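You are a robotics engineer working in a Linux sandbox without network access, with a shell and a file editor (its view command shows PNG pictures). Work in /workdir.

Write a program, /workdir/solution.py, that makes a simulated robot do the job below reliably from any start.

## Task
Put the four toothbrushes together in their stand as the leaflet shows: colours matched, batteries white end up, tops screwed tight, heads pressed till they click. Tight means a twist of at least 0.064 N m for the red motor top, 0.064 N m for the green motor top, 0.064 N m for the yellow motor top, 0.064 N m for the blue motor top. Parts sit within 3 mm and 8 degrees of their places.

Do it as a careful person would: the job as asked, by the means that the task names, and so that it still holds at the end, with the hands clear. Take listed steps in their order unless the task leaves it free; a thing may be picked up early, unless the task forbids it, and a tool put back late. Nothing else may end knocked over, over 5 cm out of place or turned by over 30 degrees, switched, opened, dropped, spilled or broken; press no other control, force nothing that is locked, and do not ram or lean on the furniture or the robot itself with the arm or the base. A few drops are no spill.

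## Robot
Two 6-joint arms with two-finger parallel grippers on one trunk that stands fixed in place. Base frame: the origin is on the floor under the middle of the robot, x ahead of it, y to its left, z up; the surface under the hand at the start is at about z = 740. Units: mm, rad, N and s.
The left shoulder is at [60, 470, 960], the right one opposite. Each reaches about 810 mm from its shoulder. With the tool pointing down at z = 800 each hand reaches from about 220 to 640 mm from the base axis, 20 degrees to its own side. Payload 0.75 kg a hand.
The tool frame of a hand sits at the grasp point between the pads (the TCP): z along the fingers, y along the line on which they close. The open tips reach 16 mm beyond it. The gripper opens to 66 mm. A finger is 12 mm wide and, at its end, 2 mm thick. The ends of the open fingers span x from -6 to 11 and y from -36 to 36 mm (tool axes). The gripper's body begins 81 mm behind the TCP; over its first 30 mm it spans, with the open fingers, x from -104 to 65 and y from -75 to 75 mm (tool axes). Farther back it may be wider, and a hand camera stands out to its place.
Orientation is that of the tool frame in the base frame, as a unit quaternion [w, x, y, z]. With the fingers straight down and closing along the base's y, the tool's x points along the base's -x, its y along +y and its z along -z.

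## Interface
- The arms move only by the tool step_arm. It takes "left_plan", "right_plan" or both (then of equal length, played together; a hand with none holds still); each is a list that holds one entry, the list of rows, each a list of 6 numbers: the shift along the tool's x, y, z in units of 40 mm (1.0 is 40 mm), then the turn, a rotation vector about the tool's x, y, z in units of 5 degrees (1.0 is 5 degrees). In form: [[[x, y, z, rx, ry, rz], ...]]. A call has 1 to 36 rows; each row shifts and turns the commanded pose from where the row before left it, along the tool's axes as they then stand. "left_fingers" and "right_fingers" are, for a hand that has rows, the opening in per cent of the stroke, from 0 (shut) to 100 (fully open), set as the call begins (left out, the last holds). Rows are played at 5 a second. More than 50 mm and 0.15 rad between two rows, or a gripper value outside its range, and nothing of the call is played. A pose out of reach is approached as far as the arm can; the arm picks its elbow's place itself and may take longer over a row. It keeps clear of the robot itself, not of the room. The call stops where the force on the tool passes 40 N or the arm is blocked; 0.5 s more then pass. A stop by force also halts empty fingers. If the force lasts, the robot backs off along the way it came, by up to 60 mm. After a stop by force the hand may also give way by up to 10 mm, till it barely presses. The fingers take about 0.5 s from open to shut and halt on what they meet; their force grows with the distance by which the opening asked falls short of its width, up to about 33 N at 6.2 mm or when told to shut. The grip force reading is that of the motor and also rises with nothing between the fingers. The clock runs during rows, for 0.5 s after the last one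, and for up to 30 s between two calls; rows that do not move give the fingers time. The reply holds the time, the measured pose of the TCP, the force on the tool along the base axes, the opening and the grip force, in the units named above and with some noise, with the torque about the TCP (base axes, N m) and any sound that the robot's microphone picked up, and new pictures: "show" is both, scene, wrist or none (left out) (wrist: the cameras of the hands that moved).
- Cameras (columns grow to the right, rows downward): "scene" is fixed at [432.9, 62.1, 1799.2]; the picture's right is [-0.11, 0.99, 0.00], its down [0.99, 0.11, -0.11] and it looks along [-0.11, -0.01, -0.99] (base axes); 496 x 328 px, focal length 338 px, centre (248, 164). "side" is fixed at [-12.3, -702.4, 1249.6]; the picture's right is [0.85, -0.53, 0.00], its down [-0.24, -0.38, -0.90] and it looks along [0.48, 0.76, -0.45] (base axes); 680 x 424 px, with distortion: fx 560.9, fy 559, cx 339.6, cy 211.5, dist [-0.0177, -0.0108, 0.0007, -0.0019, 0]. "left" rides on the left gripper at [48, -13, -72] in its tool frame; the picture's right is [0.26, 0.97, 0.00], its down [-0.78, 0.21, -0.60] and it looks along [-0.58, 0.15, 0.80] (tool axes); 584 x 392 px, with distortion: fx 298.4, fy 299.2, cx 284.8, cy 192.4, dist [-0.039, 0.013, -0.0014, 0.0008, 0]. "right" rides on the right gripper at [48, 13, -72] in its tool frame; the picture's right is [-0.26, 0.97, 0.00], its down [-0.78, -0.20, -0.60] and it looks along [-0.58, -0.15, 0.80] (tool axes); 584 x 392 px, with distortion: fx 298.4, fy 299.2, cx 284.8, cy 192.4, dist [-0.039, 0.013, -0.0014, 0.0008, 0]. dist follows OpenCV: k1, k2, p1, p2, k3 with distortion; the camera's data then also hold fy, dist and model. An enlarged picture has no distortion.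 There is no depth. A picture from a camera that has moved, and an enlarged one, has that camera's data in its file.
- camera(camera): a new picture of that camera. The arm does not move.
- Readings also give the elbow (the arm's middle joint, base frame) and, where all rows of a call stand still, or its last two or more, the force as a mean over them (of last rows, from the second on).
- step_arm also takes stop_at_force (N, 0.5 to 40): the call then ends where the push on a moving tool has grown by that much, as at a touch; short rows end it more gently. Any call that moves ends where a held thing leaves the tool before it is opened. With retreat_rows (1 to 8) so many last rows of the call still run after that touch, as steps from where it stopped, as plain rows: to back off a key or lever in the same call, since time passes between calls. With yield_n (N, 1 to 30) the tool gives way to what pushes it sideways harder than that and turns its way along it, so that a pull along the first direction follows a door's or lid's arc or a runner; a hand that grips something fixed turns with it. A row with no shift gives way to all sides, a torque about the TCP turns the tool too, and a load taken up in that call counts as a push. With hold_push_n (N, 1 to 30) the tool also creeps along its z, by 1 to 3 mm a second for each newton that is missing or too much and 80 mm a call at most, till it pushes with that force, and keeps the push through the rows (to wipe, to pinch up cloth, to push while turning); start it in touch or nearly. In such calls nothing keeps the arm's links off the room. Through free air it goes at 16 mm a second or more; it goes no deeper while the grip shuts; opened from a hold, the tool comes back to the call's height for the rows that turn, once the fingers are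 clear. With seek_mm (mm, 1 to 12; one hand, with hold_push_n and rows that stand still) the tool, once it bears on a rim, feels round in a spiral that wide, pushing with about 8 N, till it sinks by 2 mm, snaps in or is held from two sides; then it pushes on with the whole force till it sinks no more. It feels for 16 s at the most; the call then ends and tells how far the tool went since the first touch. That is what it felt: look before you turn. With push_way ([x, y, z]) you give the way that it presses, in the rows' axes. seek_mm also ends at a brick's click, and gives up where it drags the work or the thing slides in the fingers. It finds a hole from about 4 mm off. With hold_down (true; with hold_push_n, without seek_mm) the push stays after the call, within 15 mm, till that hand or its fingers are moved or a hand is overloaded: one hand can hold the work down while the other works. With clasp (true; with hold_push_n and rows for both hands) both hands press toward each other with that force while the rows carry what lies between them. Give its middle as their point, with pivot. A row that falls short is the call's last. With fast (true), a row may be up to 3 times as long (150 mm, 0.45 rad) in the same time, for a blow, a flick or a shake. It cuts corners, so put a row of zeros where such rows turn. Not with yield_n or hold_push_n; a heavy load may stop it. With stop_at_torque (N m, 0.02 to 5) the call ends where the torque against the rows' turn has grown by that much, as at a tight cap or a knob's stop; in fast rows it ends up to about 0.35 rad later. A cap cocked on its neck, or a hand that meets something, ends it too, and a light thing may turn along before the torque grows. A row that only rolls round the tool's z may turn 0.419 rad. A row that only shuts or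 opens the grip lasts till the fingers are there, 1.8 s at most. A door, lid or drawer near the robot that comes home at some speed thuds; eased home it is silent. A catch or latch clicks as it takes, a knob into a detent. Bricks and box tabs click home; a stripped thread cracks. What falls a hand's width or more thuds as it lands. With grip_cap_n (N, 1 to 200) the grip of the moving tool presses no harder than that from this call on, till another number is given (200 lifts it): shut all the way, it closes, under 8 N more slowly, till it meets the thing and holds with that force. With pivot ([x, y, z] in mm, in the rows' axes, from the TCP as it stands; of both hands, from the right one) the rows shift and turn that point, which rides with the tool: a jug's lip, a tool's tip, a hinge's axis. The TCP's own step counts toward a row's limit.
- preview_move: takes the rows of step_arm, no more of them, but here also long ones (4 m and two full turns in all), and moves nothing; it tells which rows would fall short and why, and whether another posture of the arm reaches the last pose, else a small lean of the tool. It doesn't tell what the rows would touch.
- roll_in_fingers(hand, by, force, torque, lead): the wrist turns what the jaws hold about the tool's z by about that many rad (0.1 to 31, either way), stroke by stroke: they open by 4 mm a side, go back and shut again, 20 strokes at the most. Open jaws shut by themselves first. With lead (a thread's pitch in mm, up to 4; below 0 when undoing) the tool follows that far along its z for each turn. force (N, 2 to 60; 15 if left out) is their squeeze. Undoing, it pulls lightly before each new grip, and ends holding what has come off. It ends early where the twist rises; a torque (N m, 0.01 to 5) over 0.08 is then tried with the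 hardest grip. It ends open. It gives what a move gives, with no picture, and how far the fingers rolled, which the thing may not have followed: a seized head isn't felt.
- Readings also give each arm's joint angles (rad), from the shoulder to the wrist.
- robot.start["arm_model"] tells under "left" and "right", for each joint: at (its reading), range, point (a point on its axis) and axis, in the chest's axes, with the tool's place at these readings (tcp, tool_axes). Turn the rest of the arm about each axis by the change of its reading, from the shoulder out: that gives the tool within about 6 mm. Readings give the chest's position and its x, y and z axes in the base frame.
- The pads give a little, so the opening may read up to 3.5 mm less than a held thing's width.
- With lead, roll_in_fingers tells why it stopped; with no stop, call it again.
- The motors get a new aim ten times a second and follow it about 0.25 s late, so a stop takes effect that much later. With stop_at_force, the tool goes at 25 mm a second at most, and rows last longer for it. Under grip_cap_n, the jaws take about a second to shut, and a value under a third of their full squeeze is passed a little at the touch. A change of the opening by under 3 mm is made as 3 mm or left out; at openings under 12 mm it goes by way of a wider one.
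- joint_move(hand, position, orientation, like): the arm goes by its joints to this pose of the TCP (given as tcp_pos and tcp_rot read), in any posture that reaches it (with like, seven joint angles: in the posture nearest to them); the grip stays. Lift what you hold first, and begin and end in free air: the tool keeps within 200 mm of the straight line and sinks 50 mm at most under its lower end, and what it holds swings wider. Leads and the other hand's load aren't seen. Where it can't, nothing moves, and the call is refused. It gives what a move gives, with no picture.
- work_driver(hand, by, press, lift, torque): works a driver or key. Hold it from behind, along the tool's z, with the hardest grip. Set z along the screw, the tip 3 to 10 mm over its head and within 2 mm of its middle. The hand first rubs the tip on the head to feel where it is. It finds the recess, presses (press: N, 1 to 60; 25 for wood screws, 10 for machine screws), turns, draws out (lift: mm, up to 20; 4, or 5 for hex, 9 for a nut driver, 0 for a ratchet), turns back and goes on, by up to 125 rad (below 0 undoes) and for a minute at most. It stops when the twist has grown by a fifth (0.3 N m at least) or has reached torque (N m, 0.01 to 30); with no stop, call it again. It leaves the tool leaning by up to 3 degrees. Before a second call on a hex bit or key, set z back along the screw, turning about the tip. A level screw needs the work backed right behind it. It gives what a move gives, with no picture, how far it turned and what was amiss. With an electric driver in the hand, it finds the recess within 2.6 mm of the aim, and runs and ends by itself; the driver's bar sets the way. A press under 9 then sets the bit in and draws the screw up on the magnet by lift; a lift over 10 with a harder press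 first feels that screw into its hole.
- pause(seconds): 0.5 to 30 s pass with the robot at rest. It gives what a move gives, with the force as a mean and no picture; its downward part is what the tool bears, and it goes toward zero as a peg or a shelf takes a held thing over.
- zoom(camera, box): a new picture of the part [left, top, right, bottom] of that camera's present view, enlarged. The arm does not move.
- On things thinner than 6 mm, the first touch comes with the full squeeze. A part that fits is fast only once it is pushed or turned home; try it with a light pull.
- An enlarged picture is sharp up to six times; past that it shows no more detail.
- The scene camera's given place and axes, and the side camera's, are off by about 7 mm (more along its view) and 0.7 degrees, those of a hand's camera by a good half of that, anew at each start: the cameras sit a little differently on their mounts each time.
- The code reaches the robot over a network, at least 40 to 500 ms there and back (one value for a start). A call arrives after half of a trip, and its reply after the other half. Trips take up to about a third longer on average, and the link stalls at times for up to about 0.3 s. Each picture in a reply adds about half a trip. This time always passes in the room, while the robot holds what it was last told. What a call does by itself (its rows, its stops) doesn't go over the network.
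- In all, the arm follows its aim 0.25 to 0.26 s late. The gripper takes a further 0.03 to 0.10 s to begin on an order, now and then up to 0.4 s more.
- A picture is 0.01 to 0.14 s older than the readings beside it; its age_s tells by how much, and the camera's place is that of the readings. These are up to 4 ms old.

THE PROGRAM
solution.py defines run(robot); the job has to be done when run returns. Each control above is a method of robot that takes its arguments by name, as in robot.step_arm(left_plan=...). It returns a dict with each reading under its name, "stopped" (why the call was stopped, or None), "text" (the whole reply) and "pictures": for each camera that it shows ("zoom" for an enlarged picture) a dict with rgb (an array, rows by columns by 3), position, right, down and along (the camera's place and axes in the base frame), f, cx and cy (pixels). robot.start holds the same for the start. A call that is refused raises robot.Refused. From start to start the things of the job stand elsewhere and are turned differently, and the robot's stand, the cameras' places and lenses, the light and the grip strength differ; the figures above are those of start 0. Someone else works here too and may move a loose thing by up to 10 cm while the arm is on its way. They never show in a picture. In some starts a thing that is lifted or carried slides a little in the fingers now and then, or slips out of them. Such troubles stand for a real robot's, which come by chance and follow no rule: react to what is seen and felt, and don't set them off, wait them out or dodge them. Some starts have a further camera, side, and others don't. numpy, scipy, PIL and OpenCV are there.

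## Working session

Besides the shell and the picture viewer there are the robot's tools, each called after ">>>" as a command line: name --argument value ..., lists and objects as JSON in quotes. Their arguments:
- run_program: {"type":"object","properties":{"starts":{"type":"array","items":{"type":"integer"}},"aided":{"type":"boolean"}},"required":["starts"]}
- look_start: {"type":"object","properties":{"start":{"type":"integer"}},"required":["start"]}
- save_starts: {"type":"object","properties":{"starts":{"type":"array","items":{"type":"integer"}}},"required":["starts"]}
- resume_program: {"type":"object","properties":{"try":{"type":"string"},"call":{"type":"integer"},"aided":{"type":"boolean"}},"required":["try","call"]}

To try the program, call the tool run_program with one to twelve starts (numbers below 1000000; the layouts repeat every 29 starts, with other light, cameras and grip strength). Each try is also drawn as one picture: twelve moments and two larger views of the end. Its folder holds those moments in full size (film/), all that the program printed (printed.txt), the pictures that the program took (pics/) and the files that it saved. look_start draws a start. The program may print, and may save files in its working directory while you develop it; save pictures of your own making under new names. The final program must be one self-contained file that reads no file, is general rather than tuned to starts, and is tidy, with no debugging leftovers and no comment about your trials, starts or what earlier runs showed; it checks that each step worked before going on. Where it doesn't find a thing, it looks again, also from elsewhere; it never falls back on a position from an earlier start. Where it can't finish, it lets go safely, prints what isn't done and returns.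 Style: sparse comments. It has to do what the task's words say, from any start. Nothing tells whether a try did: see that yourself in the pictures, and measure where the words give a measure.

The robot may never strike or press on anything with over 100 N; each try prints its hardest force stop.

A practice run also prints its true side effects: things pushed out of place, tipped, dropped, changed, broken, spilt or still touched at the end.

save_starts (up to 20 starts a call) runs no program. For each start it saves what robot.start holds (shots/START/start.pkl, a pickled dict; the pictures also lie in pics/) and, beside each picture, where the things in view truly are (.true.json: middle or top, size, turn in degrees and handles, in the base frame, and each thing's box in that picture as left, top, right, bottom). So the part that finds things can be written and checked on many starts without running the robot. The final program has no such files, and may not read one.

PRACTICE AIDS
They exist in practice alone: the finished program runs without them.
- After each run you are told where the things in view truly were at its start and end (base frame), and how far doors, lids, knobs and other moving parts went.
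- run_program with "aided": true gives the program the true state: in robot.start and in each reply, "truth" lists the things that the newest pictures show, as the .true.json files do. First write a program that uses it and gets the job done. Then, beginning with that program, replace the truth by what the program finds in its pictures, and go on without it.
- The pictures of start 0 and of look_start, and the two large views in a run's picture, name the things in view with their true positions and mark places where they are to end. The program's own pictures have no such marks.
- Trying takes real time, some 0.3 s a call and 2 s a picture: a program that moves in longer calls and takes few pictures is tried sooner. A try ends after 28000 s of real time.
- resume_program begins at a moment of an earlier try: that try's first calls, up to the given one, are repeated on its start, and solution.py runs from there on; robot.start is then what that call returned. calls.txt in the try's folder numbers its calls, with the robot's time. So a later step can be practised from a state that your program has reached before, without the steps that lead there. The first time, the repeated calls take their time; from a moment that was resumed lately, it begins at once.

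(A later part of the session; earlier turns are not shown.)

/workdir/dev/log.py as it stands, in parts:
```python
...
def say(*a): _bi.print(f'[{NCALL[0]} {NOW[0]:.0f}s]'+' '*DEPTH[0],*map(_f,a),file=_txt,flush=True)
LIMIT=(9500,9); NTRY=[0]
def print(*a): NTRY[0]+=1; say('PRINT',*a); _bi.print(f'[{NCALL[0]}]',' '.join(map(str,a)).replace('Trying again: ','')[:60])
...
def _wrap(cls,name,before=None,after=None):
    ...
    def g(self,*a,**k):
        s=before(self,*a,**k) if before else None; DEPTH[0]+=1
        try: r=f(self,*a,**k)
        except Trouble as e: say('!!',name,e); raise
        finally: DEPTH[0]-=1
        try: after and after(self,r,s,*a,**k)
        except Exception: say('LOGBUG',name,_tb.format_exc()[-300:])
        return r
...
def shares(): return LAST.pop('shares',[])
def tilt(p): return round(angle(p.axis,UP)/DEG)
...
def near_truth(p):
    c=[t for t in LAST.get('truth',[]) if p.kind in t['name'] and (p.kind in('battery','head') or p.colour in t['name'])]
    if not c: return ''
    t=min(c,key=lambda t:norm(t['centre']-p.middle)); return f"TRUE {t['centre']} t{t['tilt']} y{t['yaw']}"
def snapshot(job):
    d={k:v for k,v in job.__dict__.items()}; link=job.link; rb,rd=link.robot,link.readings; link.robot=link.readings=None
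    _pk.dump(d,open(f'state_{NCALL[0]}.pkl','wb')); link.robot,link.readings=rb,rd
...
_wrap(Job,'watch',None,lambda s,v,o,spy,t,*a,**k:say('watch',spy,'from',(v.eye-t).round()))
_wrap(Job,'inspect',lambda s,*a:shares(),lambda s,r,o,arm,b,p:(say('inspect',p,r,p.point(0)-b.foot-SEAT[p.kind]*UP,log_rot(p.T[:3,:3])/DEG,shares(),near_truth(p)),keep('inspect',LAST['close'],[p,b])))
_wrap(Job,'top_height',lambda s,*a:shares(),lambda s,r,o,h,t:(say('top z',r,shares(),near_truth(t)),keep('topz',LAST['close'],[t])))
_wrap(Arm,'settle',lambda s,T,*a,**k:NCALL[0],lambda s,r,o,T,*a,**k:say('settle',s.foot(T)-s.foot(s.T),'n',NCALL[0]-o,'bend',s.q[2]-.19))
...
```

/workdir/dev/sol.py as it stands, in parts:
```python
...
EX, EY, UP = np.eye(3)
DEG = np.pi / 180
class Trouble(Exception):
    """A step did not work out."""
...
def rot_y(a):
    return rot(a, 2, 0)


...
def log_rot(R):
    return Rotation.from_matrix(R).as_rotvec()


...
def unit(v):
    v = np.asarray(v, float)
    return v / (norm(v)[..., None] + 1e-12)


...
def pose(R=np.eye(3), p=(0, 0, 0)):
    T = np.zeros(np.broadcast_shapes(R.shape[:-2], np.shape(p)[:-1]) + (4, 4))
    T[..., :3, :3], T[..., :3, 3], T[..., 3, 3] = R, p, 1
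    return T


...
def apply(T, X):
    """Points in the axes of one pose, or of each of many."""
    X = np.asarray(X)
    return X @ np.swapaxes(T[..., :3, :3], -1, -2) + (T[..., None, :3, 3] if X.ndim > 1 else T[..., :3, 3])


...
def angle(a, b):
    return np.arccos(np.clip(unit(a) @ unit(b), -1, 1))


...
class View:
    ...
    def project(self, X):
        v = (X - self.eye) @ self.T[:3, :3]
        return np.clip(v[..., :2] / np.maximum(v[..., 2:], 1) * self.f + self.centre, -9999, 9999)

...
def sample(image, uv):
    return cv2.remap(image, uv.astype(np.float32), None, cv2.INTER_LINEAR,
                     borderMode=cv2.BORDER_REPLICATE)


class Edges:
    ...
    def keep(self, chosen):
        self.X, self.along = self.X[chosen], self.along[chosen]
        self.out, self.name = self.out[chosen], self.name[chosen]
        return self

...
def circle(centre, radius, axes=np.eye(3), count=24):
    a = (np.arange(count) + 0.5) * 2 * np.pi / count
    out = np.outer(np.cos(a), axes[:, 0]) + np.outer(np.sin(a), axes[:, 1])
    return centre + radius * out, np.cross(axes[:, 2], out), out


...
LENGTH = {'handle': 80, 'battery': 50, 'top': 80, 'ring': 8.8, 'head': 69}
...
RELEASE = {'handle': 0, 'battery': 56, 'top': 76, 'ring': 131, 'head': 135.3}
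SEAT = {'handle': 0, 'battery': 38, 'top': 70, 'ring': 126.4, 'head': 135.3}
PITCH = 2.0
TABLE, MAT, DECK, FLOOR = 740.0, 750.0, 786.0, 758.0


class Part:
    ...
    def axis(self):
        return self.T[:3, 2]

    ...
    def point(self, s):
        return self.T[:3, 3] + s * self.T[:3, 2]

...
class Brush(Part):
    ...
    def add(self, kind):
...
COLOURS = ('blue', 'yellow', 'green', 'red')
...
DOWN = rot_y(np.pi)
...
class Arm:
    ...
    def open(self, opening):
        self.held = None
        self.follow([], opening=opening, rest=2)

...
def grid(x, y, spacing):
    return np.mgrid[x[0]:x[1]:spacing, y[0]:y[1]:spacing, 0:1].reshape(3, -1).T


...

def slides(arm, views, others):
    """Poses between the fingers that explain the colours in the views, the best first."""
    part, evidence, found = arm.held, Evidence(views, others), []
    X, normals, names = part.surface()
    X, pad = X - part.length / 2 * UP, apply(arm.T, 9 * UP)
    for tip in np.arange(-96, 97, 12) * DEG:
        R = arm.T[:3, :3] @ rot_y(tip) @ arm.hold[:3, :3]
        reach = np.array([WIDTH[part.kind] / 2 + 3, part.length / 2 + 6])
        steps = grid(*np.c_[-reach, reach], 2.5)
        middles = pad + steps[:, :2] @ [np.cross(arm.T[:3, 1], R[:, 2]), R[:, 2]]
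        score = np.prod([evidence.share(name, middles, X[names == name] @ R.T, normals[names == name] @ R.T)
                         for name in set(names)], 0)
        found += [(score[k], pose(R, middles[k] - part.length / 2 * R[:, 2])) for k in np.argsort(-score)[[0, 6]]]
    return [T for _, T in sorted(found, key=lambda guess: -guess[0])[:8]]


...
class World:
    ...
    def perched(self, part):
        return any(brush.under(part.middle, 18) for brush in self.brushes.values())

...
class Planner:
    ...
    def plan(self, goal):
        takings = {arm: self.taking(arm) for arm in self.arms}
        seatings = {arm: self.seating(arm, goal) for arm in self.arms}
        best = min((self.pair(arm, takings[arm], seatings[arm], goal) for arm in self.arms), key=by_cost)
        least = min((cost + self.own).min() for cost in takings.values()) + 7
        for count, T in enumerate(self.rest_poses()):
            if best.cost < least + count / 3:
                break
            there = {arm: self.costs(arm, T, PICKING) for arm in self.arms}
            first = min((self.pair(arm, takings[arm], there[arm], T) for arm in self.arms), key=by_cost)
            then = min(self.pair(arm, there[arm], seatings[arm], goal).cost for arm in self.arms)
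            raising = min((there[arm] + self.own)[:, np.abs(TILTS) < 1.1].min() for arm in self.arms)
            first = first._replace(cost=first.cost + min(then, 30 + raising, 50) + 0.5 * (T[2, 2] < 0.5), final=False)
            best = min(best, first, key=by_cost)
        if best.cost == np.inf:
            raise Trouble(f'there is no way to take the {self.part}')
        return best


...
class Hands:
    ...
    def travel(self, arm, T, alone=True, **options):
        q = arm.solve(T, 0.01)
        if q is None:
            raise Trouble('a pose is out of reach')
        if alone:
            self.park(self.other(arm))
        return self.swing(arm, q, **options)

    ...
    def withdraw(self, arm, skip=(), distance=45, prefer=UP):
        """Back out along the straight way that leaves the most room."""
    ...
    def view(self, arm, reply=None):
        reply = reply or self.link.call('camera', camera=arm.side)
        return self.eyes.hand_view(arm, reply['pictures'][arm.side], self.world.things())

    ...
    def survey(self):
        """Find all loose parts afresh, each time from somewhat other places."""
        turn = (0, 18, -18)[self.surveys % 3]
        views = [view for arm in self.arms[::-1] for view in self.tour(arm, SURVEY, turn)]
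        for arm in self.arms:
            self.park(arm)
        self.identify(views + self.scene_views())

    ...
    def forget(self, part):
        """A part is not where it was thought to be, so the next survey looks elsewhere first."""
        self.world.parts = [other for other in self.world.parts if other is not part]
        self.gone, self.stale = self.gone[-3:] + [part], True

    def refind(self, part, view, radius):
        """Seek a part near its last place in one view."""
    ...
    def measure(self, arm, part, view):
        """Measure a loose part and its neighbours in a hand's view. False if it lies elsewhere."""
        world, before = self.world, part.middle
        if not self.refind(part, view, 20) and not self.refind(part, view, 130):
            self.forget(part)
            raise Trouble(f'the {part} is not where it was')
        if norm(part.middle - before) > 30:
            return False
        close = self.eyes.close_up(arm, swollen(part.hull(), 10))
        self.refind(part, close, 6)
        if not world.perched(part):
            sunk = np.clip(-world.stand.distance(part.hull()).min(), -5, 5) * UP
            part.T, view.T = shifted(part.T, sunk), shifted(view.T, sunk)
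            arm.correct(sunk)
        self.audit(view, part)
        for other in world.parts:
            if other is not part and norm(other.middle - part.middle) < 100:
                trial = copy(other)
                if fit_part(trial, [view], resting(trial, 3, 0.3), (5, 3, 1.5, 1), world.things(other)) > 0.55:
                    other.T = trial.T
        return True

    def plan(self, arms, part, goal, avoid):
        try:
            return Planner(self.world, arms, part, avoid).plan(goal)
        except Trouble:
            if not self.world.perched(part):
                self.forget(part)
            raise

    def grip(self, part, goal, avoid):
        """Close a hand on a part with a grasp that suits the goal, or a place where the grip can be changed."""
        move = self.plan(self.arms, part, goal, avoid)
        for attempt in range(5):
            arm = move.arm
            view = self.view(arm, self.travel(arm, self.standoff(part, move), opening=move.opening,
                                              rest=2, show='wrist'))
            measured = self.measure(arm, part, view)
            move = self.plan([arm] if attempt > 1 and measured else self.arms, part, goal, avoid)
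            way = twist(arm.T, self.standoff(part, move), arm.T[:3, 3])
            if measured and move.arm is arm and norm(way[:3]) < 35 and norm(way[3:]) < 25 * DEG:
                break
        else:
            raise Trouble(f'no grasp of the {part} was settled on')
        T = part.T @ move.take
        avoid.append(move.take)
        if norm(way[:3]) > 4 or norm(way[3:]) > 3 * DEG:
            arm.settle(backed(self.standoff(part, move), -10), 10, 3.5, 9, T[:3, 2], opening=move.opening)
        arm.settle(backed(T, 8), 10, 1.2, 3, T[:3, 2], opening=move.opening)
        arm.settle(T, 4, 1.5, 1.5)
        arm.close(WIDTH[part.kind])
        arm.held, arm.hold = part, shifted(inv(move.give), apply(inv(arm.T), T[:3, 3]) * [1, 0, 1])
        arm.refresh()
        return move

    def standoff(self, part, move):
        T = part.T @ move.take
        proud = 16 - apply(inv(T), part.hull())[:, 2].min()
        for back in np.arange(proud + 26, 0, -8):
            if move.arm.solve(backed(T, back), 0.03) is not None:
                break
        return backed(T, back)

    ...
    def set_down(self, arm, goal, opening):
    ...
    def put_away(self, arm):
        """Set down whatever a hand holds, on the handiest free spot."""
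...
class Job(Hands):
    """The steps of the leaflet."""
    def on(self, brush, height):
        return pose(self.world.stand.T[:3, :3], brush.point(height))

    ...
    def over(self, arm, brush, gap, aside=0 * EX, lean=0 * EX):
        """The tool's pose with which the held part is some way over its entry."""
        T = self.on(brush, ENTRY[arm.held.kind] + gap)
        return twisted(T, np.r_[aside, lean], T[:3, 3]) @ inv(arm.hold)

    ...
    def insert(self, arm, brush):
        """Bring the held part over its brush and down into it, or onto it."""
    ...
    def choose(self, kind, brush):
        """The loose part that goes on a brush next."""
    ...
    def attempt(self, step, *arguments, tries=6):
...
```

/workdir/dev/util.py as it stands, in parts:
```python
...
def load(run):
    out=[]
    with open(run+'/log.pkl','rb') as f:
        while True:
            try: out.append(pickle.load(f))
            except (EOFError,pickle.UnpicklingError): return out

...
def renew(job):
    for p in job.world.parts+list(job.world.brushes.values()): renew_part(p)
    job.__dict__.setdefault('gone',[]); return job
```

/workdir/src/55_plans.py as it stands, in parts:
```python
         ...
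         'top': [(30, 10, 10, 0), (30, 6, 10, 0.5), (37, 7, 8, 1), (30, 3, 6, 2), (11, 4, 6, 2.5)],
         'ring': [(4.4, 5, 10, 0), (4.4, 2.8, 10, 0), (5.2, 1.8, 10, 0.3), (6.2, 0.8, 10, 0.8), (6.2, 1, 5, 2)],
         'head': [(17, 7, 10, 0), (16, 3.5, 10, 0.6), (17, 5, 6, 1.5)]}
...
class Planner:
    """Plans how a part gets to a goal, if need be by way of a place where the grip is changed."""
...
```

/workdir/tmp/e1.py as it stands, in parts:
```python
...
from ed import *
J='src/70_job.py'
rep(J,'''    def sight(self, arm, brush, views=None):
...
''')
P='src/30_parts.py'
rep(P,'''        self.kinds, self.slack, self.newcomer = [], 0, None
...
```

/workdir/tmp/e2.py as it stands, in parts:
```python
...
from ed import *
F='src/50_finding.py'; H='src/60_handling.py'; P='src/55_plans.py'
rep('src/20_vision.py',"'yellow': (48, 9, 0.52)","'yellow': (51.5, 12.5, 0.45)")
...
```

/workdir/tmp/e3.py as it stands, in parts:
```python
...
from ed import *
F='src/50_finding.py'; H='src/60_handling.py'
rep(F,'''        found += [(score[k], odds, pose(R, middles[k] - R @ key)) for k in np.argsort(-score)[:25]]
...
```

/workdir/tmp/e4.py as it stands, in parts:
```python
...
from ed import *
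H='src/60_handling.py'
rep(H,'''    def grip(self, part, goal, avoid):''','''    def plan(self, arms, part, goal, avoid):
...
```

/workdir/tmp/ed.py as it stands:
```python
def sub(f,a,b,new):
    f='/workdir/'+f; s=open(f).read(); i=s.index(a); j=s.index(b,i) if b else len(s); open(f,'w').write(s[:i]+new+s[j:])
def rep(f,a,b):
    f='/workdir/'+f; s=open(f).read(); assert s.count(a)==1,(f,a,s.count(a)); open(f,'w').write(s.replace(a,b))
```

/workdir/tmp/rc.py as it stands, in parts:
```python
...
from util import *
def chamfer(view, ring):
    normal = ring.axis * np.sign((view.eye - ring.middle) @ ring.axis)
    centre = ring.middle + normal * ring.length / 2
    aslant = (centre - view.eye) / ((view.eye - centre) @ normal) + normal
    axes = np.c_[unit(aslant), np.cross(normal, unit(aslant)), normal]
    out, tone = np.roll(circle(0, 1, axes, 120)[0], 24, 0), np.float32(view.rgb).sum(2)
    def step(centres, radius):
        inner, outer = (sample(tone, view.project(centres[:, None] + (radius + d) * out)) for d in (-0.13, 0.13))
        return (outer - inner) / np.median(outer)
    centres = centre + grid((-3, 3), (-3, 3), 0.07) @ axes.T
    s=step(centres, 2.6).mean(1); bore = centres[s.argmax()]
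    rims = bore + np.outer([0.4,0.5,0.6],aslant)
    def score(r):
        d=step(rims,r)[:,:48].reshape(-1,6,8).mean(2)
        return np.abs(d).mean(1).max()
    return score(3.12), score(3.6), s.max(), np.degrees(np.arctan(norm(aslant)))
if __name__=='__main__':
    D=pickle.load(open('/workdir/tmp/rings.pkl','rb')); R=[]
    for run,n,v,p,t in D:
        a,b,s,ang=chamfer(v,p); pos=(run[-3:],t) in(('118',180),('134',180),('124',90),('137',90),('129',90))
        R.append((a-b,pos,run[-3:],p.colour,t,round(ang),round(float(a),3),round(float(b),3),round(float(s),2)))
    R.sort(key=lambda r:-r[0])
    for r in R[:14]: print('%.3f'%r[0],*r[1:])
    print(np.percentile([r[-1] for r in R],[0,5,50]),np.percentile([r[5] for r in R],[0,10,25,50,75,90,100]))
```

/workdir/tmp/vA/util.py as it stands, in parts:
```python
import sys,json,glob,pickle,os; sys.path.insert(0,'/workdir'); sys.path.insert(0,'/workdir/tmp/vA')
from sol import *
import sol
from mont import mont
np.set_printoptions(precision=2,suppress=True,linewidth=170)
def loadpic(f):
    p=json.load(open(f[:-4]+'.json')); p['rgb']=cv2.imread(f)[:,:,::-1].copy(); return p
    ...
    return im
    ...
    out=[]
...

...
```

```bash
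cd /workdir && export OMP_NUM_THREADS=1 OPENBLAS_NUM_THREADS=1; cat > tmp/e5.py <<'E'
import sys; sys.path.insert(0,'/workdir/tmp')
from ed import *
F='src/50_finding.py'; H='src/60_handling.py'; L='dev/log.py'
rep(F,'''def slides(arm''','''def chamfer(view, ring):
    """How plainly the face of a ring that a close view shows has a second edge round its bore."""
    normal = ring.axis * np.sign((view.eye - ring.middle) @ ring.axis)
    centre = ring.middle + normal * ring.length / 2
    aslant = (centre - view.eye) / ((view.eye - centre) @ normal) + normal
    axes = np.c_[unit(aslant), np.cross(normal, unit(aslant)), normal]
    out, tone = np.roll(circle(0, 1, axes, 120)[0], 24, 0), view.rgb.sum(2)

    def step(centres, radius):
        inner, outer = (sample(tone, view.project(centres[:, None] + (radius + d) * out)) for d in (-0.13, 0.13))
        return (outer - inner) / np.median(outer)

    centres = centre + grid((-3, 3), (-3, 3), 0.07) @ axes.T
    rims = centres[step(centres, 2.6).mean(1).argmax()] + np.outer([0.4, 0.5, 0.6], aslant)
    edge, grain = (np.abs(step(rims, r)[:, :48].reshape(3, 6, 8).mean(2)).mean(1).max() for r in (3.12, 3.9))
    return edge - grain


def right_way_up(ring, view, former):
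    """A ring's pose with the chamfered face as its foot; if no face is seen, with its axis near the former."""
    facing = unit(view.eye - ring.middle) @ ring.axis
    wrong = (chamfer(view, ring) > 0.045) == (facing > 0) if abs(facing) > 0.3 else ring.axis @ former < 0
    return ring.T @ pose(DOWN, ring.length * UP) if wrong else ring.T


def slides(arm''')
rep(H,"        world, before = self.world, part.middle\n","        world, before, axis = self.world, part.middle, part.axis\n")
rep(H,'''        self.refind(part, close, 6)
''','''        self.refind(part, close, 6)
        if part.kind == 'ring':
            part.T = right_way_up(part, close, axis)
''')
sub(L,"_wrap(Job,'inspect'","_wrap(Job,'top_height'",'''def _gl(s,r,o,arm,b):
    p=b.newcomer; say('glimpse',p,r is not None,p.point(0)-b.foot-SEAT[p.kind]*UP,log_rot(p.T[:3,:3])/DEG,shares(),near_truth(p)); keep('inspect',LAST['close'],[p,b])
_wrap(Job,'glimpse',lambda s,*a:shares(),_gl)
_wrap(Job,'inspect',None,lambda s,r,o,arm,b:say('inspect',b,r))
_wrap(Job,'straighten',lambda s,arm,g:say('straighten',(g[:3,3]-arm.held.point(0))[:2],tilt(arm.held)))
_ch=chamfer
def chamfer(v,p):
    r=_ch(v,p); say('chamfer','%.3f'%r,'slant',round(angle(v.eye-p.middle,p.axis)/DEG),near_truth(p)); return r
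''')
rep(L,"LIMIT=(9500,9)","LIMIT=(14000,25)")
E
python3 tmp/e5.py && cat > dev/rt.py <<'E'

def _assemble(self):
    while self.stale: self.survey()
    for colour in COLOURS:
        brush=self.world.brushes[colour]; goal=self.on(brush,RELEASE['ring'])
        def job(avoid):
            JOB[0]=self; part=self.choose('ring',brush); say('=== RING',part,tilt(part)); snapshot(self)
            t=TRUTH.get(colour+' name ring')
            if t and t['tilt']<10:
                move=self.plan(self.arms,part,goal,avoid); arm=move.arm
                self.measure(arm,part,self.view(arm,self.travel(arm,self.standoff(part,move),opening=move.opening,rest=2,show='wrist'))); return
            for _ in range(4):
                move=self.grip(part,goal,avoid); arm=move.arm
                self.withdraw(arm,prefer=UP*(20 if abs(part.axis[2])>.95 else 1))
                if move.final: break
                self.set_down(arm,move.goal,move.opening); avoid.pop()
            self.view(arm,self.travel(arm,self.over(arm,brush,10),rest=2,show='wrist')); _bi.print(part,move.final,_,near_truth(part)); say('RESULT',part,near_truth(part))
            self.put_away(arm)
        self.attempt(job,[])
Job.assemble=_assemble
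E
python3 build.py log.py rt.py && python3 dev/names.py dev/sol.py | tail -3 && python3 tmp/rc.py | head -7 >/dev/null; ls tmp/resume.txt 2>/dev/null; python3 -c "import ast;ast.parse(open('solution.py').read())"
```

```text
unused globals ['angle']
unknown attrs ['BACK', 'CELL', 'CORNER', 'HALF', 'HIGH', 'Refused', 'SIZE', '_replace', 'arm', 'final', 'give', 'goal', 'poses', 'start', 'sweep']
long lines 7 lines 2316
```

>>> run_program --starts '[2,18,23,21]' --aided true

```text
start 2: the program ran to its end; ended at 650 s after 164 calls; force stops 0; side effects: none; picture: runs/036_start2/film.png
truly, at the start (base frame, mm): red brush handle middle [521.0, 360.0, 790.0], turned 94.0 degrees; purple battery middle [388.0, 392.0, 765.0], turned 10.0 degrees; red name ring middle [316.0, 172.0, 754.0], turned 32.0 degrees; green brush handle middle [476.0, 307.0, 790.0], turned -101.0 degrees; purple battery middle [349.0, 279.0, 775.0], turned 162.0 degrees; green name ring middle [430.0, 392.0, 744.0], turned -71.0 degrees; yellow brush handle middle [476.0, -116.0, 790.0], turned -81.0 degrees; purple battery middle [327.0, 21.0, 775.0], turned -50.0 degrees; yellow name ring middle [278.0, -105.0, 744.0], turned -167.0 degrees; blue brush handle middle [455.0, -237.0, 790.0], turned -90.0 degrees; purple battery middle [360.0, -228.0, 775.0], turned -136.0 degrees; blue name ring middle [357.0, -184.0, 754.0], turned 80.0 degrees; red motor top middle [577.0, 342.0, 753.0], turned -63.0 degrees; white brush head middle [513.0, 233.0, 784.0], turned -90.0 degrees; green motor top middle [455.0, 233.0, 790.0], turned -90.0 degrees; white brush head middle [513.0, 293.0, 784.0], turned -90.0 degrees
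truly, at the end (base frame, mm): red brush handle middle [521.0, 360.0, 790.0], turned 94.0 degrees; purple battery middle [388.0, 392.0, 765.0], turned 10.0 degrees; red name ring middle [316.0, 172.0, 754.0], turned 32.0 degrees; green brush handle middle [476.0, 307.0, 790.0], turned -101.0 degrees; purple battery middle [349.0, 279.0, 775.0], turned 162.0 degrees; green name ring middle [430.0, 392.0, 744.0], turned -71.0 degrees; yellow brush handle middle [476.0, -116.0, 790.0], turned -81.0 degrees; purple battery middle [327.0, 21.0, 775.0], turned -50.0 degrees; yellow name ring middle [278.0, -105.0, 744.0], turned -167.0 degrees; blue brush handle middle [455.0, -237.0, 790.0], turned -90.0 degrees; purple battery middle [360.0, -228.0, 775.0], turned -136.0 degrees; blue name ring middle [357.0, -184.0, 754.0], turned 80.0 degrees; red motor top middle [577.0, 342.0, 753.0], turned -63.0 degrees; white brush head middle [513.0, 233.0, 784.0], turned -90.0 degrees; green motor top middle [455.0, 233.0, 790.0], turned -90.0 degrees; white brush head middle [513.0, 293.0, 784.0], turned -90.0 degrees
[48] there is no way to take the yellow ring.
[71] there is no way to take the yellow ring.
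[94] there is no way to take the yellow ring.
[117] there is no way to take the yellow ring.
[140] there is no way to take the yellow ring.
[163] Giving up: there is no way to take the yellow ring.
[163] Stopped: a step failed every time.
[163] Not done on the blue brush: handle, battery, top, ring, head
[163] Not done on the yellow brush: handle, battery, top, ring, he
[163] Not done on the green brush: handle, battery, top, ring, hea
[163] Not done on the red brush: handle, battery, top, ring, head.

start 18: the program ran to its end; ended at 634 s after 173 calls; force stops 0; side effects: none; picture: runs/036_start18/film.png
truly, at the start (base frame, mm): red brush handle middle [505.0, 243.0, 790.0], turned -90.0 degrees; purple battery middle [320.0, 129.0, 747.0], turned -90.0 degrees; red name ring middle [338.0, 227.0, 744.0], turned 10.0 degrees; green brush handle middle [505.0, 303.0, 790.0], turned -90.0 degrees; purple battery middle [372.0, 159.0, 775.0], turned -172.0 degrees; green name ring middle [371.0, 287.0, 754.0], turned -112.0 degrees; yellow brush handle middle [634.0, -332.0, 753.0], turned -98.0 degrees; purple battery middle [364.0, -10.0, 775.0], turned 45.0 degrees; yellow name ring middle [357.0, -295.0, 754.0], turned 87.0 degrees; blue brush handle middle [658.0, -243.0, 780.0], turned -154.0 degrees; purple battery middle [391.0, -315.0, 775.0], turned 178.0 degrees; blue name ring middle [374.0, 41.0, 754.0], turned -3.0 degrees; red motor top middle [565.0, 303.0, 790.0], turned -90.0 degrees; white brush head middle [563.0, 183.0, 784.0], turned -90.0 degrees; green motor top middle [505.0, 183.0, 790.0], turned -90.0 degrees; white brush head middle [563.0, 243.0, 784.0], turned -90.0 degrees
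truly, at the end (base frame, mm): 
[52] there is no way to take the red ring.
[76] there is no way to take the red ring.
[100] there is no way to take the red ring.
[124] there is no way to take the red ring.
[148] there is no way to take the red ring.
[172] Giving up: there is no way to take the red ring.
[172] Stopped: a step failed every time.
[172] Not done on the blue brush: handle, battery, top, ring, head
[172] Not done on the yellow brush: handle, battery, top, ring, he
[172] Not done on the green brush: handle, battery, top, ring, hea
[172] Not done on the red brush: handle, battery, top, ring, head.

start 23: the program ran to its end; ended at 593 s after 163 calls; force stops 0; side effects: none; picture: runs/036_start23/film.png
truly, at the start (base frame, mm): red brush handle middle [505.0, 243.0, 790.0], turned -90.0 degrees; purple battery middle [437.0, 346.0, 765.0], turned -146.0 degrees; red name ring middle [360.0, -13.0, 754.0], turned -78.0 degrees; green brush handle middle [621.0, 332.0, 780.0], turned -93.0 degrees; purple battery middle [366.0, 326.0, 775.0], turned 114.0 degrees; green name ring middle [412.0, 281.0, 754.0], turned 3.0 degrees; yellow brush handle middle [505.0, -227.0, 790.0], turned -90.0 degrees; purple battery middle [495.0, -285.0, 775.0], turned -27.0 degrees; yellow name ring middle [334.0, -312.0, 744.0], turned -44.0 degrees; blue brush handle middle [628.0, -266.0, 780.0], turned 105.0 degrees; purple battery middle [372.0, 93.0, 775.0], turned -57.0 degrees; blue name ring middle [460.0, -282.0, 754.0], turned -16.0 degrees; red motor top middle [545.0, 348.0, 753.0], turned 87.0 degrees; white brush head middle [563.0, 183.0, 784.0], turned -90.0 degrees; green motor top middle [505.0, 183.0, 790.0],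 turned -90.0 degrees; white brush head middle [563.0, 243.0, 784.0], turned -90.0 degrees
truly, at the end (base frame, mm): red brush handle middle [505.0, 243.0, 790.0], turned -90.0 degrees; purple battery middle [437.0, 346.0, 765.0], turned -146.0 degrees; red name ring middle [360.0, -13.0, 754.0], turned -78.0 degrees; green brush handle middle [621.0, 332.0, 780.0], turned -93.0 degrees; purple battery middle [366.0, 326.0, 775.0], turned 114.0 degrees; green name ring middle [412.0, 281.0, 754.0], turned 3.0 degrees; yellow brush handle middle [505.0, -227.0, 790.0], turned -90.0 degrees; purple battery middle [495.0, -285.0, 775.0], turned -27.0 degrees; yellow name ring middle [334.0, -312.0, 744.0], turned -44.0 degrees; blue brush handle middle [628.0, -266.0, 780.0], turned 105.0 degrees; purple battery middle [372.0, 93.0, 775.0], turned -57.0 degrees; blue name ring middle [460.0, -282.0, 754.0], turned -16.0 degrees; red motor top middle [545.0, 348.0, 753.0], turned 87.0 degrees; white brush head middle [563.0, 183.0, 784.0], turned -90.0 degrees; green motor top middle [505.0, 183.0, 790.0], turned -90.0 degrees; white brush head middle [563.0, 243.0, 784.0], turned -90.0 degrees
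[47] there is no way to take the yellow ring.
[70] there is no way to take the yellow ring.
[93] there is no way to take the yellow ring.
[116] there is no way to take the yellow ring.
[139] there is no way to take the yellow ring.
[162] Giving up: there is no way to take the yellow ring.
[162] Stopped: a step failed every time.
[162] Not done on the blue brush: handle, battery, top, ring, head
[162] Not done on the yellow brush: handle, battery, top, ring, he
[162] Not done on the green brush: handle, battery, top, ring, hea
[162] Not done on the red brush: handle, battery, top, ring, head.

start 21: the program ran to its end; ended at 211 s after 68 calls; force stops 0; side effects: none; picture: runs/036_start21/film.png
truly, at the start (base frame, mm): red brush handle middle [516.0, 232.0, 790.0], turned -74.0 degrees; purple battery middle [379.0, 76.0, 775.0], turned 126.0 degrees; red name ring middle [401.0, 161.0, 754.0], turned 72.0 degrees; green brush handle middle [652.0, 339.0, 780.0], turned 124.0 degrees; purple battery middle [344.0, 108.0, 765.0], turned 50.0 degrees; green name ring middle [340.0, 287.0, 744.0], turned 105.0 degrees; yellow brush handle middle [509.0, -241.0, 790.0], turned -176.0 degrees; purple battery middle [321.0, -154.0, 747.0], turned 87.0 degrees; yellow name ring middle [341.0, -58.0, 748.0], turned -100.0 degrees; blue brush handle middle [637.0, -236.0, 780.0], turned -97.0 degrees; purple battery middle [431.0, -202.0, 775.0], turned 160.0 degrees; blue name ring middle [404.0, -298.0, 754.0], turned 100.0 degrees; red motor top middle [632.0, 281.0, 753.0], turned -41.0 degrees; white brush head middle [563.0, 183.0, 784.0], turned -90.0 degrees; green motor top middle [505.0, 183.0, 790.0], turned -90.0 degrees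; white brush head middle [563.0, 243.0, 784.0], turned -90.0 degrees
truly, at the end (base frame, mm): 
yellow ring True 0 TRUE [484.0, -22.0, 918.0] t1 y13.0
[67] All four toothbrushes are put together.
```

```bash
cd /workdir && export OMP_NUM_THREADS=1 OPENBLAS_NUM_THREADS=1; grep -h "chamfer" runs/036_*/log.txt | cut -c1-110 | awk '{$1="";$2="";print}' | awk '!s[$0]++' | awk 'NR%2' | head -16; cat > tmp/fl.py <<'E'
import sys,time; sys.path.insert(0,'/workdir/dev')
from util import *
gd=lambda G: round(np.arctan2(-G[2,0],-G[2,2])/DEG)
for S,c in((2,'yellow'),(18,'red'),(23,'yellow')):
    run=f'/workdir/runs/036_start{S}'; L=load(run)
    x=[x for x in L if x['kind']=='fit' and x['tag']=='measure' and x['parts'][0].colour==c][0]
    s=max(n for n in (int(f.split('_')[-1][:-4]) for f in glob.glob(run+'/state_*.pkl')) if n<x['n'])
    job=Job.__new__(Job); job.__dict__.update(pickle.load(open(f'{run}/state_{s}.pkl','rb'))); renew(job); w=job.world
    p=[q for q in w.parts if q.kind=='ring' and q.colour==c][0]; p.T=x['parts'][0].T
    w.parts=[q for q in w.parts if q.kind in('ring','head')]
    for b in w.brushes.values():
        for k in('handle','battery','top'): b.add(k)
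    o=[]; t=time.time()
    for _ in range(3):
        try: m=Planner(w,job.arms,p).plan(job.on(w.brushes[c],RELEASE['ring']))
        except Trouble as e: o.append(str(e)); break
        o.append(f"{m.arm.side} {m.cost:.1f} tilt{gd(m.take)} tip{apply(m.take,16*UP)[2]:.1f} {'final' if m.final else (m.goal[:3,3].round(),m.goal[:3,2].round(1))}")
        if m.final: break
        p.T=m.goal
    print(S,p.axis,o,round(time.time()-t,1))
E
python3 - <<'E'
import sys; sys.path.insert(0,'/workdir/tmp')
from ed import *
rep('src/55_plans.py',"(6.2, 0.8, 10, 0.8), (6.2, 1, 5, 2)],","(6.2, 0.8, 10, 0.8), (6.2, 1, 5, 2),\n                  (3.6, 1.8, 10, 0.6), (2.6, 0.8, 10, 1)],")
E
python3 build.py; python3 tmp/fl.py
```

```text
  chamfer 0.003 slant 47 TRUE [374.0, 41.0, 754.0] t0 y-3.0
  chamfer -0.005 slant 46 TRUE [371.0, 287.0, 754.0] t0 y-112.0
  chamfer 0.132 slant 16 TRUE [338.0, 227.0, 744.0] t180 y10.0
  chamfer 0.111 slant 16 TRUE [338.0, 227.0, 744.0] t180 y10.0
  chamfer 0.073 slant 16 TRUE [338.0, 227.0, 744.0] t180 y10.0
  chamfer 0.108 slant 42 TRUE [278.0, -105.0, 744.0] t180 y-167.0
  chamfer 0.129 slant 42 TRUE [278.0, -105.0, 744.0] t180 y-167.0
  chamfer 0.117 slant 42 TRUE [278.0, -105.0, 744.0] t180 y-167.0
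  chamfer 0.004 slant 34 TRUE [404.0, -298.0, 754.0] t0 y100.0
  chamfer -0.003 slant 42 TRUE [340.0, 287.0, 744.0] t0 y105.0
  chamfer 0.000 slant 33 TRUE [460.0, -282.0, 754.0] t0 y-16.0
  chamfer 0.204 slant 48 TRUE [334.0, -312.0, 744.0] t180 y-44.0
  chamfer 0.183 slant 48 TRUE [334.0, -312.0, 744.0] t180 y-44.0
  chamfer 0.195 slant 38 TRUE [334.0, -312.0, 744.0] t180 y-44.0
2 [-0.71  0.71  0.  ] ['right 11.9 tilt140 tip3.2 (array([ 333., -103.,  758.]), array([-0.7,  0.7,  0. ]))', 'right 5.5 tilt-60 tip3.0 final'] 6.9
18 [0.71 0.71 0.  ] ['left 11.7 tilt-140 tip3.2 (array([377., 207., 758.]), array([0.7, 0.7, 0. ]))', 'left 5.5 tilt-50 tip4.0 final'] 4.4
23 [0. 1. 0.] ['right 10.9 tilt140 tip3.2 (array([ 380., -314.,  758.]), array([0., 1., 0.]))', 'right 5.6 tilt50 tip2.6 final'] 3.4
```

```bash
cd /workdir && export OMP_NUM_THREADS=1 OPENBLAS_NUM_THREADS=1; cat > tmp/e6.py <<'E'
import sys; sys.path.insert(0,'/workdir/tmp')
from ed import *
F='src/50_finding.py'; H='src/60_handling.py'
sub(H,"    def plan(self, arms","    def grip(self",'''    def plan(self, arms, part, goal, avoid):
        """The best move for a part. A ring that cannot be turned over also fits the other way up."""
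        move = Planner(self.world, arms, part, avoid).plan(goal)
        if part.kind == 'ring' and part.axis[2] < -0.5 and (move.cost > 30 or len(avoid) > 3):
            part.T = part.T @ RING_OVER
            move = Planner(self.world, arms, part, avoid).plan(goal)
        if move.cost == np.inf:
            if not self.world.perched(part):
                self.forget(part)
            raise Trouble(f'there is no way to take the {part}')
        return move

''')
rep('src/55_plans.py','''        if best.cost == np.inf:
            raise Trouble(f'there is no way to take the {self.part}')
''','')
rep(F,"return ring.T @ pose(DOWN, ring.length * UP) if wrong else ring.T","return ring.T @ RING_OVER if wrong else ring.T")
rep('src/30_parts.py',"PITCH = 2.0\n","PITCH = 2.0\nRING_OVER = pose(rot_y(np.pi), LENGTH['ring'] * UP)\n")
rep('src/70_job.py',"            avoid.pop()\n","")
rep('dev/rt.py',"; avoid.pop()","")
E
python3 tmp/e6.py && python3 build.py log.py rt.py && python3 dev/names.py dev/sol.py | tail -1
```

```text
long lines 7 lines 2319
```

>>> run_program --starts '[2,18,23,8]' --aided true

```text
start 2: the program ran to its end; ended at 271 s after 86 calls; force stops 0; side effects: none; picture: runs/037_start2/film.png
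truly, at the start (base frame, mm): red brush handle middle [521.0, 360.0, 790.0], turned 94.0 degrees; purple battery middle [388.0, 392.0, 765.0], turned 10.0 degrees; red name ring middle [316.0, 172.0, 754.0], turned 32.0 degrees; green brush handle middle [476.0, 307.0, 790.0], turned -101.0 degrees; purple battery middle [349.0, 279.0, 775.0], turned 162.0 degrees; green name ring middle [430.0, 392.0, 744.0], turned -71.0 degrees; yellow brush handle middle [476.0, -116.0, 790.0], turned -81.0 degrees; purple battery middle [327.0, 21.0, 775.0], turned -50.0 degrees; yellow name ring middle [278.0, -105.0, 744.0], turned -167.0 degrees; blue brush handle middle [455.0, -237.0, 790.0], turned -90.0 degrees; purple battery middle [360.0, -228.0, 775.0], turned -136.0 degrees; blue name ring middle [357.0, -184.0, 754.0], turned 80.0 degrees; red motor top middle [577.0, 342.0, 753.0], turned -63.0 degrees; white brush head middle [513.0, 233.0, 784.0], turned -90.0 degrees; green motor top middle [455.0, 233.0, 790.0], turned -90.0 degrees; white brush head middle [513.0, 293.0, 784.0], turned -90.0 degrees
truly, at the end (base frame, mm): red brush handle middle [521.0, 360.0, 790.0], turned 94.0 degrees; purple battery middle [388.0, 392.0, 765.0], turned 10.0 degrees; red name ring middle [316.0, 172.0, 754.0], turned 32.0 degrees; green brush handle middle [476.0, 307.0, 790.0], turned -101.0 degrees; purple battery middle [349.0, 279.0, 775.0], turned 162.0 degrees; green name ring middle [430.0, 392.0, 744.0], turned -71.0 degrees; yellow brush handle middle [476.0, -116.0, 790.0], turned -81.0 degrees; purple battery middle [327.0, 21.0, 775.0], turned -50.0 degrees; yellow name ring middle [322.0, -64.0, 759.0], turned 45.0 degrees; blue brush handle middle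 [455.0, -237.0, 790.0], turned -90.0 degrees; purple battery middle [360.0, -228.0, 775.0], turned -136.0 degrees; blue name ring middle [357.0, -184.0, 754.0], turned 80.0 degrees; red motor top middle [577.0, 342.0, 753.0], turned -63.0 degrees; white brush head middle [513.0, 233.0, 784.0], turned -90.0 degrees; green motor top middle [455.0, 233.0, 790.0], turned -90.0 degrees; white brush head middle [513.0, 293.0, 784.0], turned -90.0 degrees
yellow ring True 1 TRUE [433.0, 26.0, 921.0] t3 y50.0
[85] All four toothbrushes are put together.

start 18: the program ran to its end; ended at 327 s after 107 calls; force stops 0; side effects: none; picture: runs/037_start18/film.png
truly, at the start (base frame, mm): red brush handle middle [505.0, 243.0, 790.0], turned -90.0 degrees; purple battery middle [320.0, 129.0, 747.0], turned -90.0 degrees; red name ring middle [338.0, 227.0, 744.0], turned 10.0 degrees; green brush handle middle [505.0, 303.0, 790.0], turned -90.0 degrees; purple battery middle [372.0, 159.0, 775.0], turned -172.0 degrees; green name ring middle [371.0, 287.0, 754.0], turned -112.0 degrees; yellow brush handle middle [634.0, -332.0, 753.0], turned -98.0 degrees; purple battery middle [364.0, -10.0, 775.0], turned 45.0 degrees; yellow name ring middle [357.0, -295.0, 754.0], turned 87.0 degrees; blue brush handle middle [658.0, -243.0, 780.0], turned -154.0 degrees; purple battery middle [391.0, -315.0, 775.0], turned 178.0 degrees; blue name ring middle [374.0, 41.0, 754.0], turned -3.0 degrees; red motor top middle [565.0, 303.0, 790.0], turned -90.0 degrees; white brush head middle [563.0, 183.0, 784.0], turned -90.0 degrees; green motor top middle [505.0, 183.0, 790.0], turned -90.0 degrees; white brush head middle [563.0, 243.0, 784.0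], turned -90.0 degrees
truly, at the end (base frame, mm): red brush handle middle [505.0, 243.0, 790.0], turned -90.0 degrees; purple battery middle [320.0, 129.0, 747.0], turned -90.0 degrees; red name ring middle [379.0, 236.0, 758.0], turned 141.0 degrees; green brush handle middle [505.0, 303.0, 790.0], turned -90.0 degrees; purple battery middle [372.0, 159.0, 775.0], turned -172.0 degrees; green name ring middle [446.0, 276.0, 754.0], turned -115.0 degrees; yellow brush handle middle [634.0, -332.0, 753.0], turned -98.0 degrees; purple battery middle [364.0, -10.0, 775.0], turned 45.0 degrees; yellow name ring middle [357.0, -295.0, 754.0], turned 87.0 degrees; blue brush handle middle [658.0, -243.0, 780.0], turned -154.0 degrees; purple battery middle [391.0, -315.0, 775.0], turned 178.0 degrees; blue name ring middle [374.0, 41.0, 754.0], turned -3.0 degrees; red motor top middle [565.0, 303.0, 790.0], turned -90.0 degrees; white brush head middle [563.0, 183.0, 784.0], turned -90.0 degrees; green motor top middle [505.0, 183.0, 790.0], turned -90.0 degrees; white brush head middle [563.0, 243.0, 784.0], turned -90.0 degrees
[49] the green ring is not where it was.
red ring True 1 TRUE [484.0, 102.0, 917.0] t3 y-33.0
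[106] All four toothbrushes are put together.

start 23: the program ran to its end; ended at 242 s after 82 calls; force stops 0; side effects: none; picture: runs/037_start23/film.png
truly, at the start (base frame, mm): red brush handle middle [505.0, 243.0, 790.0], turned -90.0 degrees; purple battery middle [437.0, 346.0, 765.0], turned -146.0 degrees; red name ring middle [360.0, -13.0, 754.0], turned -78.0 degrees; green brush handle middle [621.0, 332.0, 780.0], turned -93.0 degrees; purple battery middle [366.0, 326.0, 775.0], turned 114.0 degrees; green name ring middle [412.0, 281.0, 754.0], turned 3.0 degrees; yellow brush handle middle [505.0, -227.0, 790.0], turned -90.0 degrees; purple battery middle [495.0, -285.0, 775.0], turned -27.0 degrees; yellow name ring middle [334.0, -312.0, 744.0], turned -44.0 degrees; blue brush handle middle [628.0, -266.0, 780.0], turned 105.0 degrees; purple battery middle [372.0, 93.0, 775.0], turned -57.0 degrees; blue name ring middle [460.0, -282.0, 754.0], turned -16.0 degrees; red motor top middle [545.0, 348.0, 753.0], turned 87.0 degrees; white brush head middle [563.0, 183.0, 784.0], turned -90.0 degrees; green motor top middle [505.0, 183.0, 790.0], turned -90.0 degrees; white brush head middle [563.0, 243.0, 784.0], turned -90.0 degrees
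truly, at the end (base frame, mm): red brush handle middle [505.0, 243.0, 790.0], turned -90.0 degrees; purple battery middle [437.0, 346.0, 765.0], turned -146.0 degrees; red name ring middle [360.0, -13.0, 754.0], turned -78.0 degrees; green brush handle middle [621.0, 332.0, 780.0], turned -93.0 degrees; purple battery middle [366.0, 326.0, 775.0], turned 114.0 degrees; green name ring middle [412.0, 281.0, 754.0], turned 3.0 degrees; yellow brush handle middle [505.0, -227.0, 790.0], turned -90.0 degrees; purple battery middle [495.0, -285.0, 775.0], turned -27.0 degrees; yellow name ring middle [383.0, -370.0, 744.0], turned 49.0 degrees; blue brush handle middle [628.0, -266.0, 780.0], turned 105.0 degrees; purple battery middle [372.0, 93.0, 775.0], turned -57.0 degrees; blue name ring middle [460.0, -282.0, 754.0], turned -16.0 degrees; red motor top middle [545.0, 348.0, 753.0], turned 87.0 degrees; white brush head middle [564.0, 183.0, 784.0], turned -90.0 degrees; green motor top middle [505.0, 183.0, 790.0], turned -90.0 degrees; white brush head middle [564.0, 243.0, 784.0], turned -90.0 degrees
yellow ring True 1 TRUE [483.0, -23.0, 916.0] t0 y-17.0
[81] All four toothbrushes are put together.

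start 8: the program ran to its end; ended at 214 s after 69 calls; force stops 0; side effects: none; picture: runs/037_start8/film.png
truly, at the start (base frame, mm): red brush handle middle [514.0, 290.0, 790.0], turned -139.0 degrees; purple battery middle [374.0, 116.0, 775.0], turned 21.0 degrees; red name ring middle [342.0, 11.0, 748.0], turned 88.0 degrees; green brush handle middle [650.0, 257.0, 753.0], turned 94.0 degrees; purple battery middle [479.0, 346.0, 765.0], turned -29.0 degrees; green name ring middle [386.0, -36.0, 754.0], turned -12.0 degrees; yellow brush handle middle [654.0, -234.0, 780.0], turned -52.0 degrees; purple battery middle [395.0, -298.0, 775.0], turned 69.0 degrees; yellow name ring middle [382.0, -73.0, 754.0], turned 147.0 degrees; blue brush handle middle [505.0, -287.0, 790.0], turned -90.0 degrees; purple battery middle [387.0, 51.0, 775.0], turned -166.0 degrees; blue name ring middle [359.0, -326.0, 744.0], turned 175.0 degrees; red motor top middle [554.0, 356.0, 753.0], turned 106.0 degrees; white brush head middle [563.0, 183.0, 784.0], turned -90.0 degrees; green motor top middle [505.0, 183.0, 790.0], turned -90.0 degrees; white brush head middle [563.0, 243.0, 784.0], turned -90.0 degrees
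truly, at the end (base frame, mm): red brush handle middle [514.0, 290.0, 790.0], turned -139.0 degrees; purple battery middle [374.0, 116.0, 775.0], turned 21.0 degrees; red name ring middle [383.0, 202.0, 759.0], turned 180.0 degrees; green brush handle middle [650.0, 257.0, 753.0], turned 94.0 degrees; purple battery middle [479.0, 346.0, 765.0], turned -29.0 degrees; green name ring middle [386.0, -36.0, 754.0], turned -12.0 degrees; yellow brush handle middle [654.0, -234.0, 780.0], turned -52.0 degrees; purple battery middle [395.0, -298.0, 775.0], turned 69.0 degrees; yellow name ring middle [382.0, -73.0, 754.0], turned 147.0 degrees; blue brush handle middle [505.0, -287.0, 790.0], turned -90.0 degrees; purple battery middle [387.0, 51.0, 775.0], turned -166.0 degrees; blue name ring middle [359.0, -326.0, 744.0], turned 175.0 degrees; red motor top middle [554.0, 356.0, 753.0], turned 106.0 degrees; white brush head middle [563.0, 183.0, 784.0], turned -90.0 degrees; green motor top middle [505.0, 183.0, 790.0], turned -90.0 degrees; white brush head middle [563.0, 243.0, 784.0], turned -90.0 degrees
red ring True 0 TRUE [483.0, 102.0, 921.0] t1 y-5.0
[68] All four toothbrushes are put together.
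```

```bash
cd /workdir && export OMP_NUM_THREADS=1 OPENBLAS_NUM_THREADS=1; for s in 2 18 23; do awk '/set_down/{c++} c==1' runs/037_start$s/log.txt | grep "bear\|measure\|chamfer\|closed\|held" | cut -c1-175 | sed 's/nudge.*TRUE/TRUE/' | head -8; echo; done; python3 build.py log.py; python3 - <<'E'
import ast; ast.parse(open('/workdir/solution.py').read()); print('ok')
E
grep -n "rep\|_wrap(Job,'align'\|_wrap(Job,'watch'" dev/log.py | cut -c1-80; sed -n '/def offer/,/def insert/p' src/70_job.py | head -14
```

```text
[58 201s]  held True foot [ 0.7 -1.2  0.2] turn [ 0.6  0.6 -0.4] [0.67] [0.67] TRUE [322.0, -102.0, 798.0] t90 y46.0
[59 201s]  held True foot [ 0.8  1.7 -0.3] turn [ 1.6  1.7 -0.3] [0.75] [0.75] TRUE [322.0, -102.0, 798.0] t90 y46.0
[62 206s]  bear 1.50  moved [-0.1  0.1 -4.4] foot [-109.9  -70.3    1.5] F [-7.3, -5.7, 7.4] Tq [-0.03, 0.0, 0.0]
[67 220s]  chamfer 0.003 slant 41 TRUE [323.0, -101.0, 759.0] t90 y38.0
[67 220s] measure yellow ring True moved [2.4 1.9 0.2] tilt 93 TRUE [323.0, -101.0, 759.0] t90 y38.0
[71 228s] closed 15.70 32.90

[84 276s]  held True foot [ 0.   0.  -1.9] turn [ 0.6 -0.5 -0.3] [0.83] [0.83] TRUE [374.0, 245.0, 798.0] t89 y135.0
[85 276s]  held True foot [-0.6  1.1 -0.9] turn [-1.   1.  -0.3] [0.87] [0.87] TRUE [374.0, 245.0, 798.0] t89 y135.0
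[88 280s]  bear 1.50  moved [-0.3 -0.3 -4.5] foot [-109.9  137.6    2.1] F [-2.4, 4.4, 3.8] Tq [0.11, -0.03, 0.14]
[92 289s]  chamfer -0.006 slant 42 TRUE [378.0, 241.0, 759.0] t90 y136.0
[92 289s] measure red ring True moved [1.5 2.5 0.3] tilt 94 TRUE [378.0, 241.0, 759.0] t90 y136.0
[97 297s] closed 15.70 33.00

[55 176s]  held True foot [-0.5 -0.  -0.3] turn [ 2.6  0.  -0.1] [0.64] [0.64] TRUE [387.0, -307.0, 798.0] t90 y180.0
[56 176s]  held True foot [-0.5 -3.1 -0.1] turn [-25.7  -4.  -10.9] [0.58, 0.62, 0.61, 0.6, 0.53, 0.4, 0.64, 0.57, 0.59] [0.59] TRUE [387.0, -307.0, 798.0] t90 y180.0
[59 181s]  bear 1.50  moved [0.2 0.1 0.1] foot [ -93.8 -226.3   11.6] F [0.3, -0.2, 4.6] Tq [-0.54, 0.02, 0.01]
[63 191s] measure yellow ring True moved [-20.1   2.8   0.1] tilt 91 TRUE [367.0, -303.0, 759.0] t90 y13.0
[67 198s] closed 15.50 30.80

ok
16:def print(*a): NTRY[0]+=1; say('PRINT',*a); _bi.print(f'[{NCALL[0]}]',' '.joi
77:_wrap(Job,'align',lambda s,arm,v,*a:(v.eye.copy(),shares()),lambda s,r,o,arm,
78:_wrap(Job,'watch',None,lambda s,v,o,spy,t,*a,**k:say('watch',spy,'from',(v.ey
107:    except Exception as e: say(_tb.format_exc()); _bi.print('CRASH',repr(e)[
    def offer(self, arm, brush, tried):
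        """Set the held part on its entry, twice at the most, while the other hand watches from a new side."""
        part, spy, over = arm.held, self.other(arm), partial(self.over, arm, brush)
        kind, entry, clear = part.kind, ENTRY[part.kind], brush.proud(part.kind)
        fall = 4 + int(entry - min(RELEASE[kind], entry - 3)) // 3
        way, lean = plan_draw(self.world, arm, self.on(brush, entry))
        poses = [arm.T, over(clear + 10, lean=lean), over(RELEASE[kind] - entry)]
        view = self.watch(spy, brush.point(entry + 5), [brush, part], poses, tried)
        tried.append(view.eye)
        seen = self.sight(arm, brush, {spy: view, arm: self.view(arm)})
        if self.askew(arm, brush):
            raise Trouble(f'the {part} has slid too far in the fingers')
        way, lean = plan_draw(self.world, arm, self.on(brush, entry), spy.bulk())
        before, beyond = np.outer(DRAW[kind], way)
```

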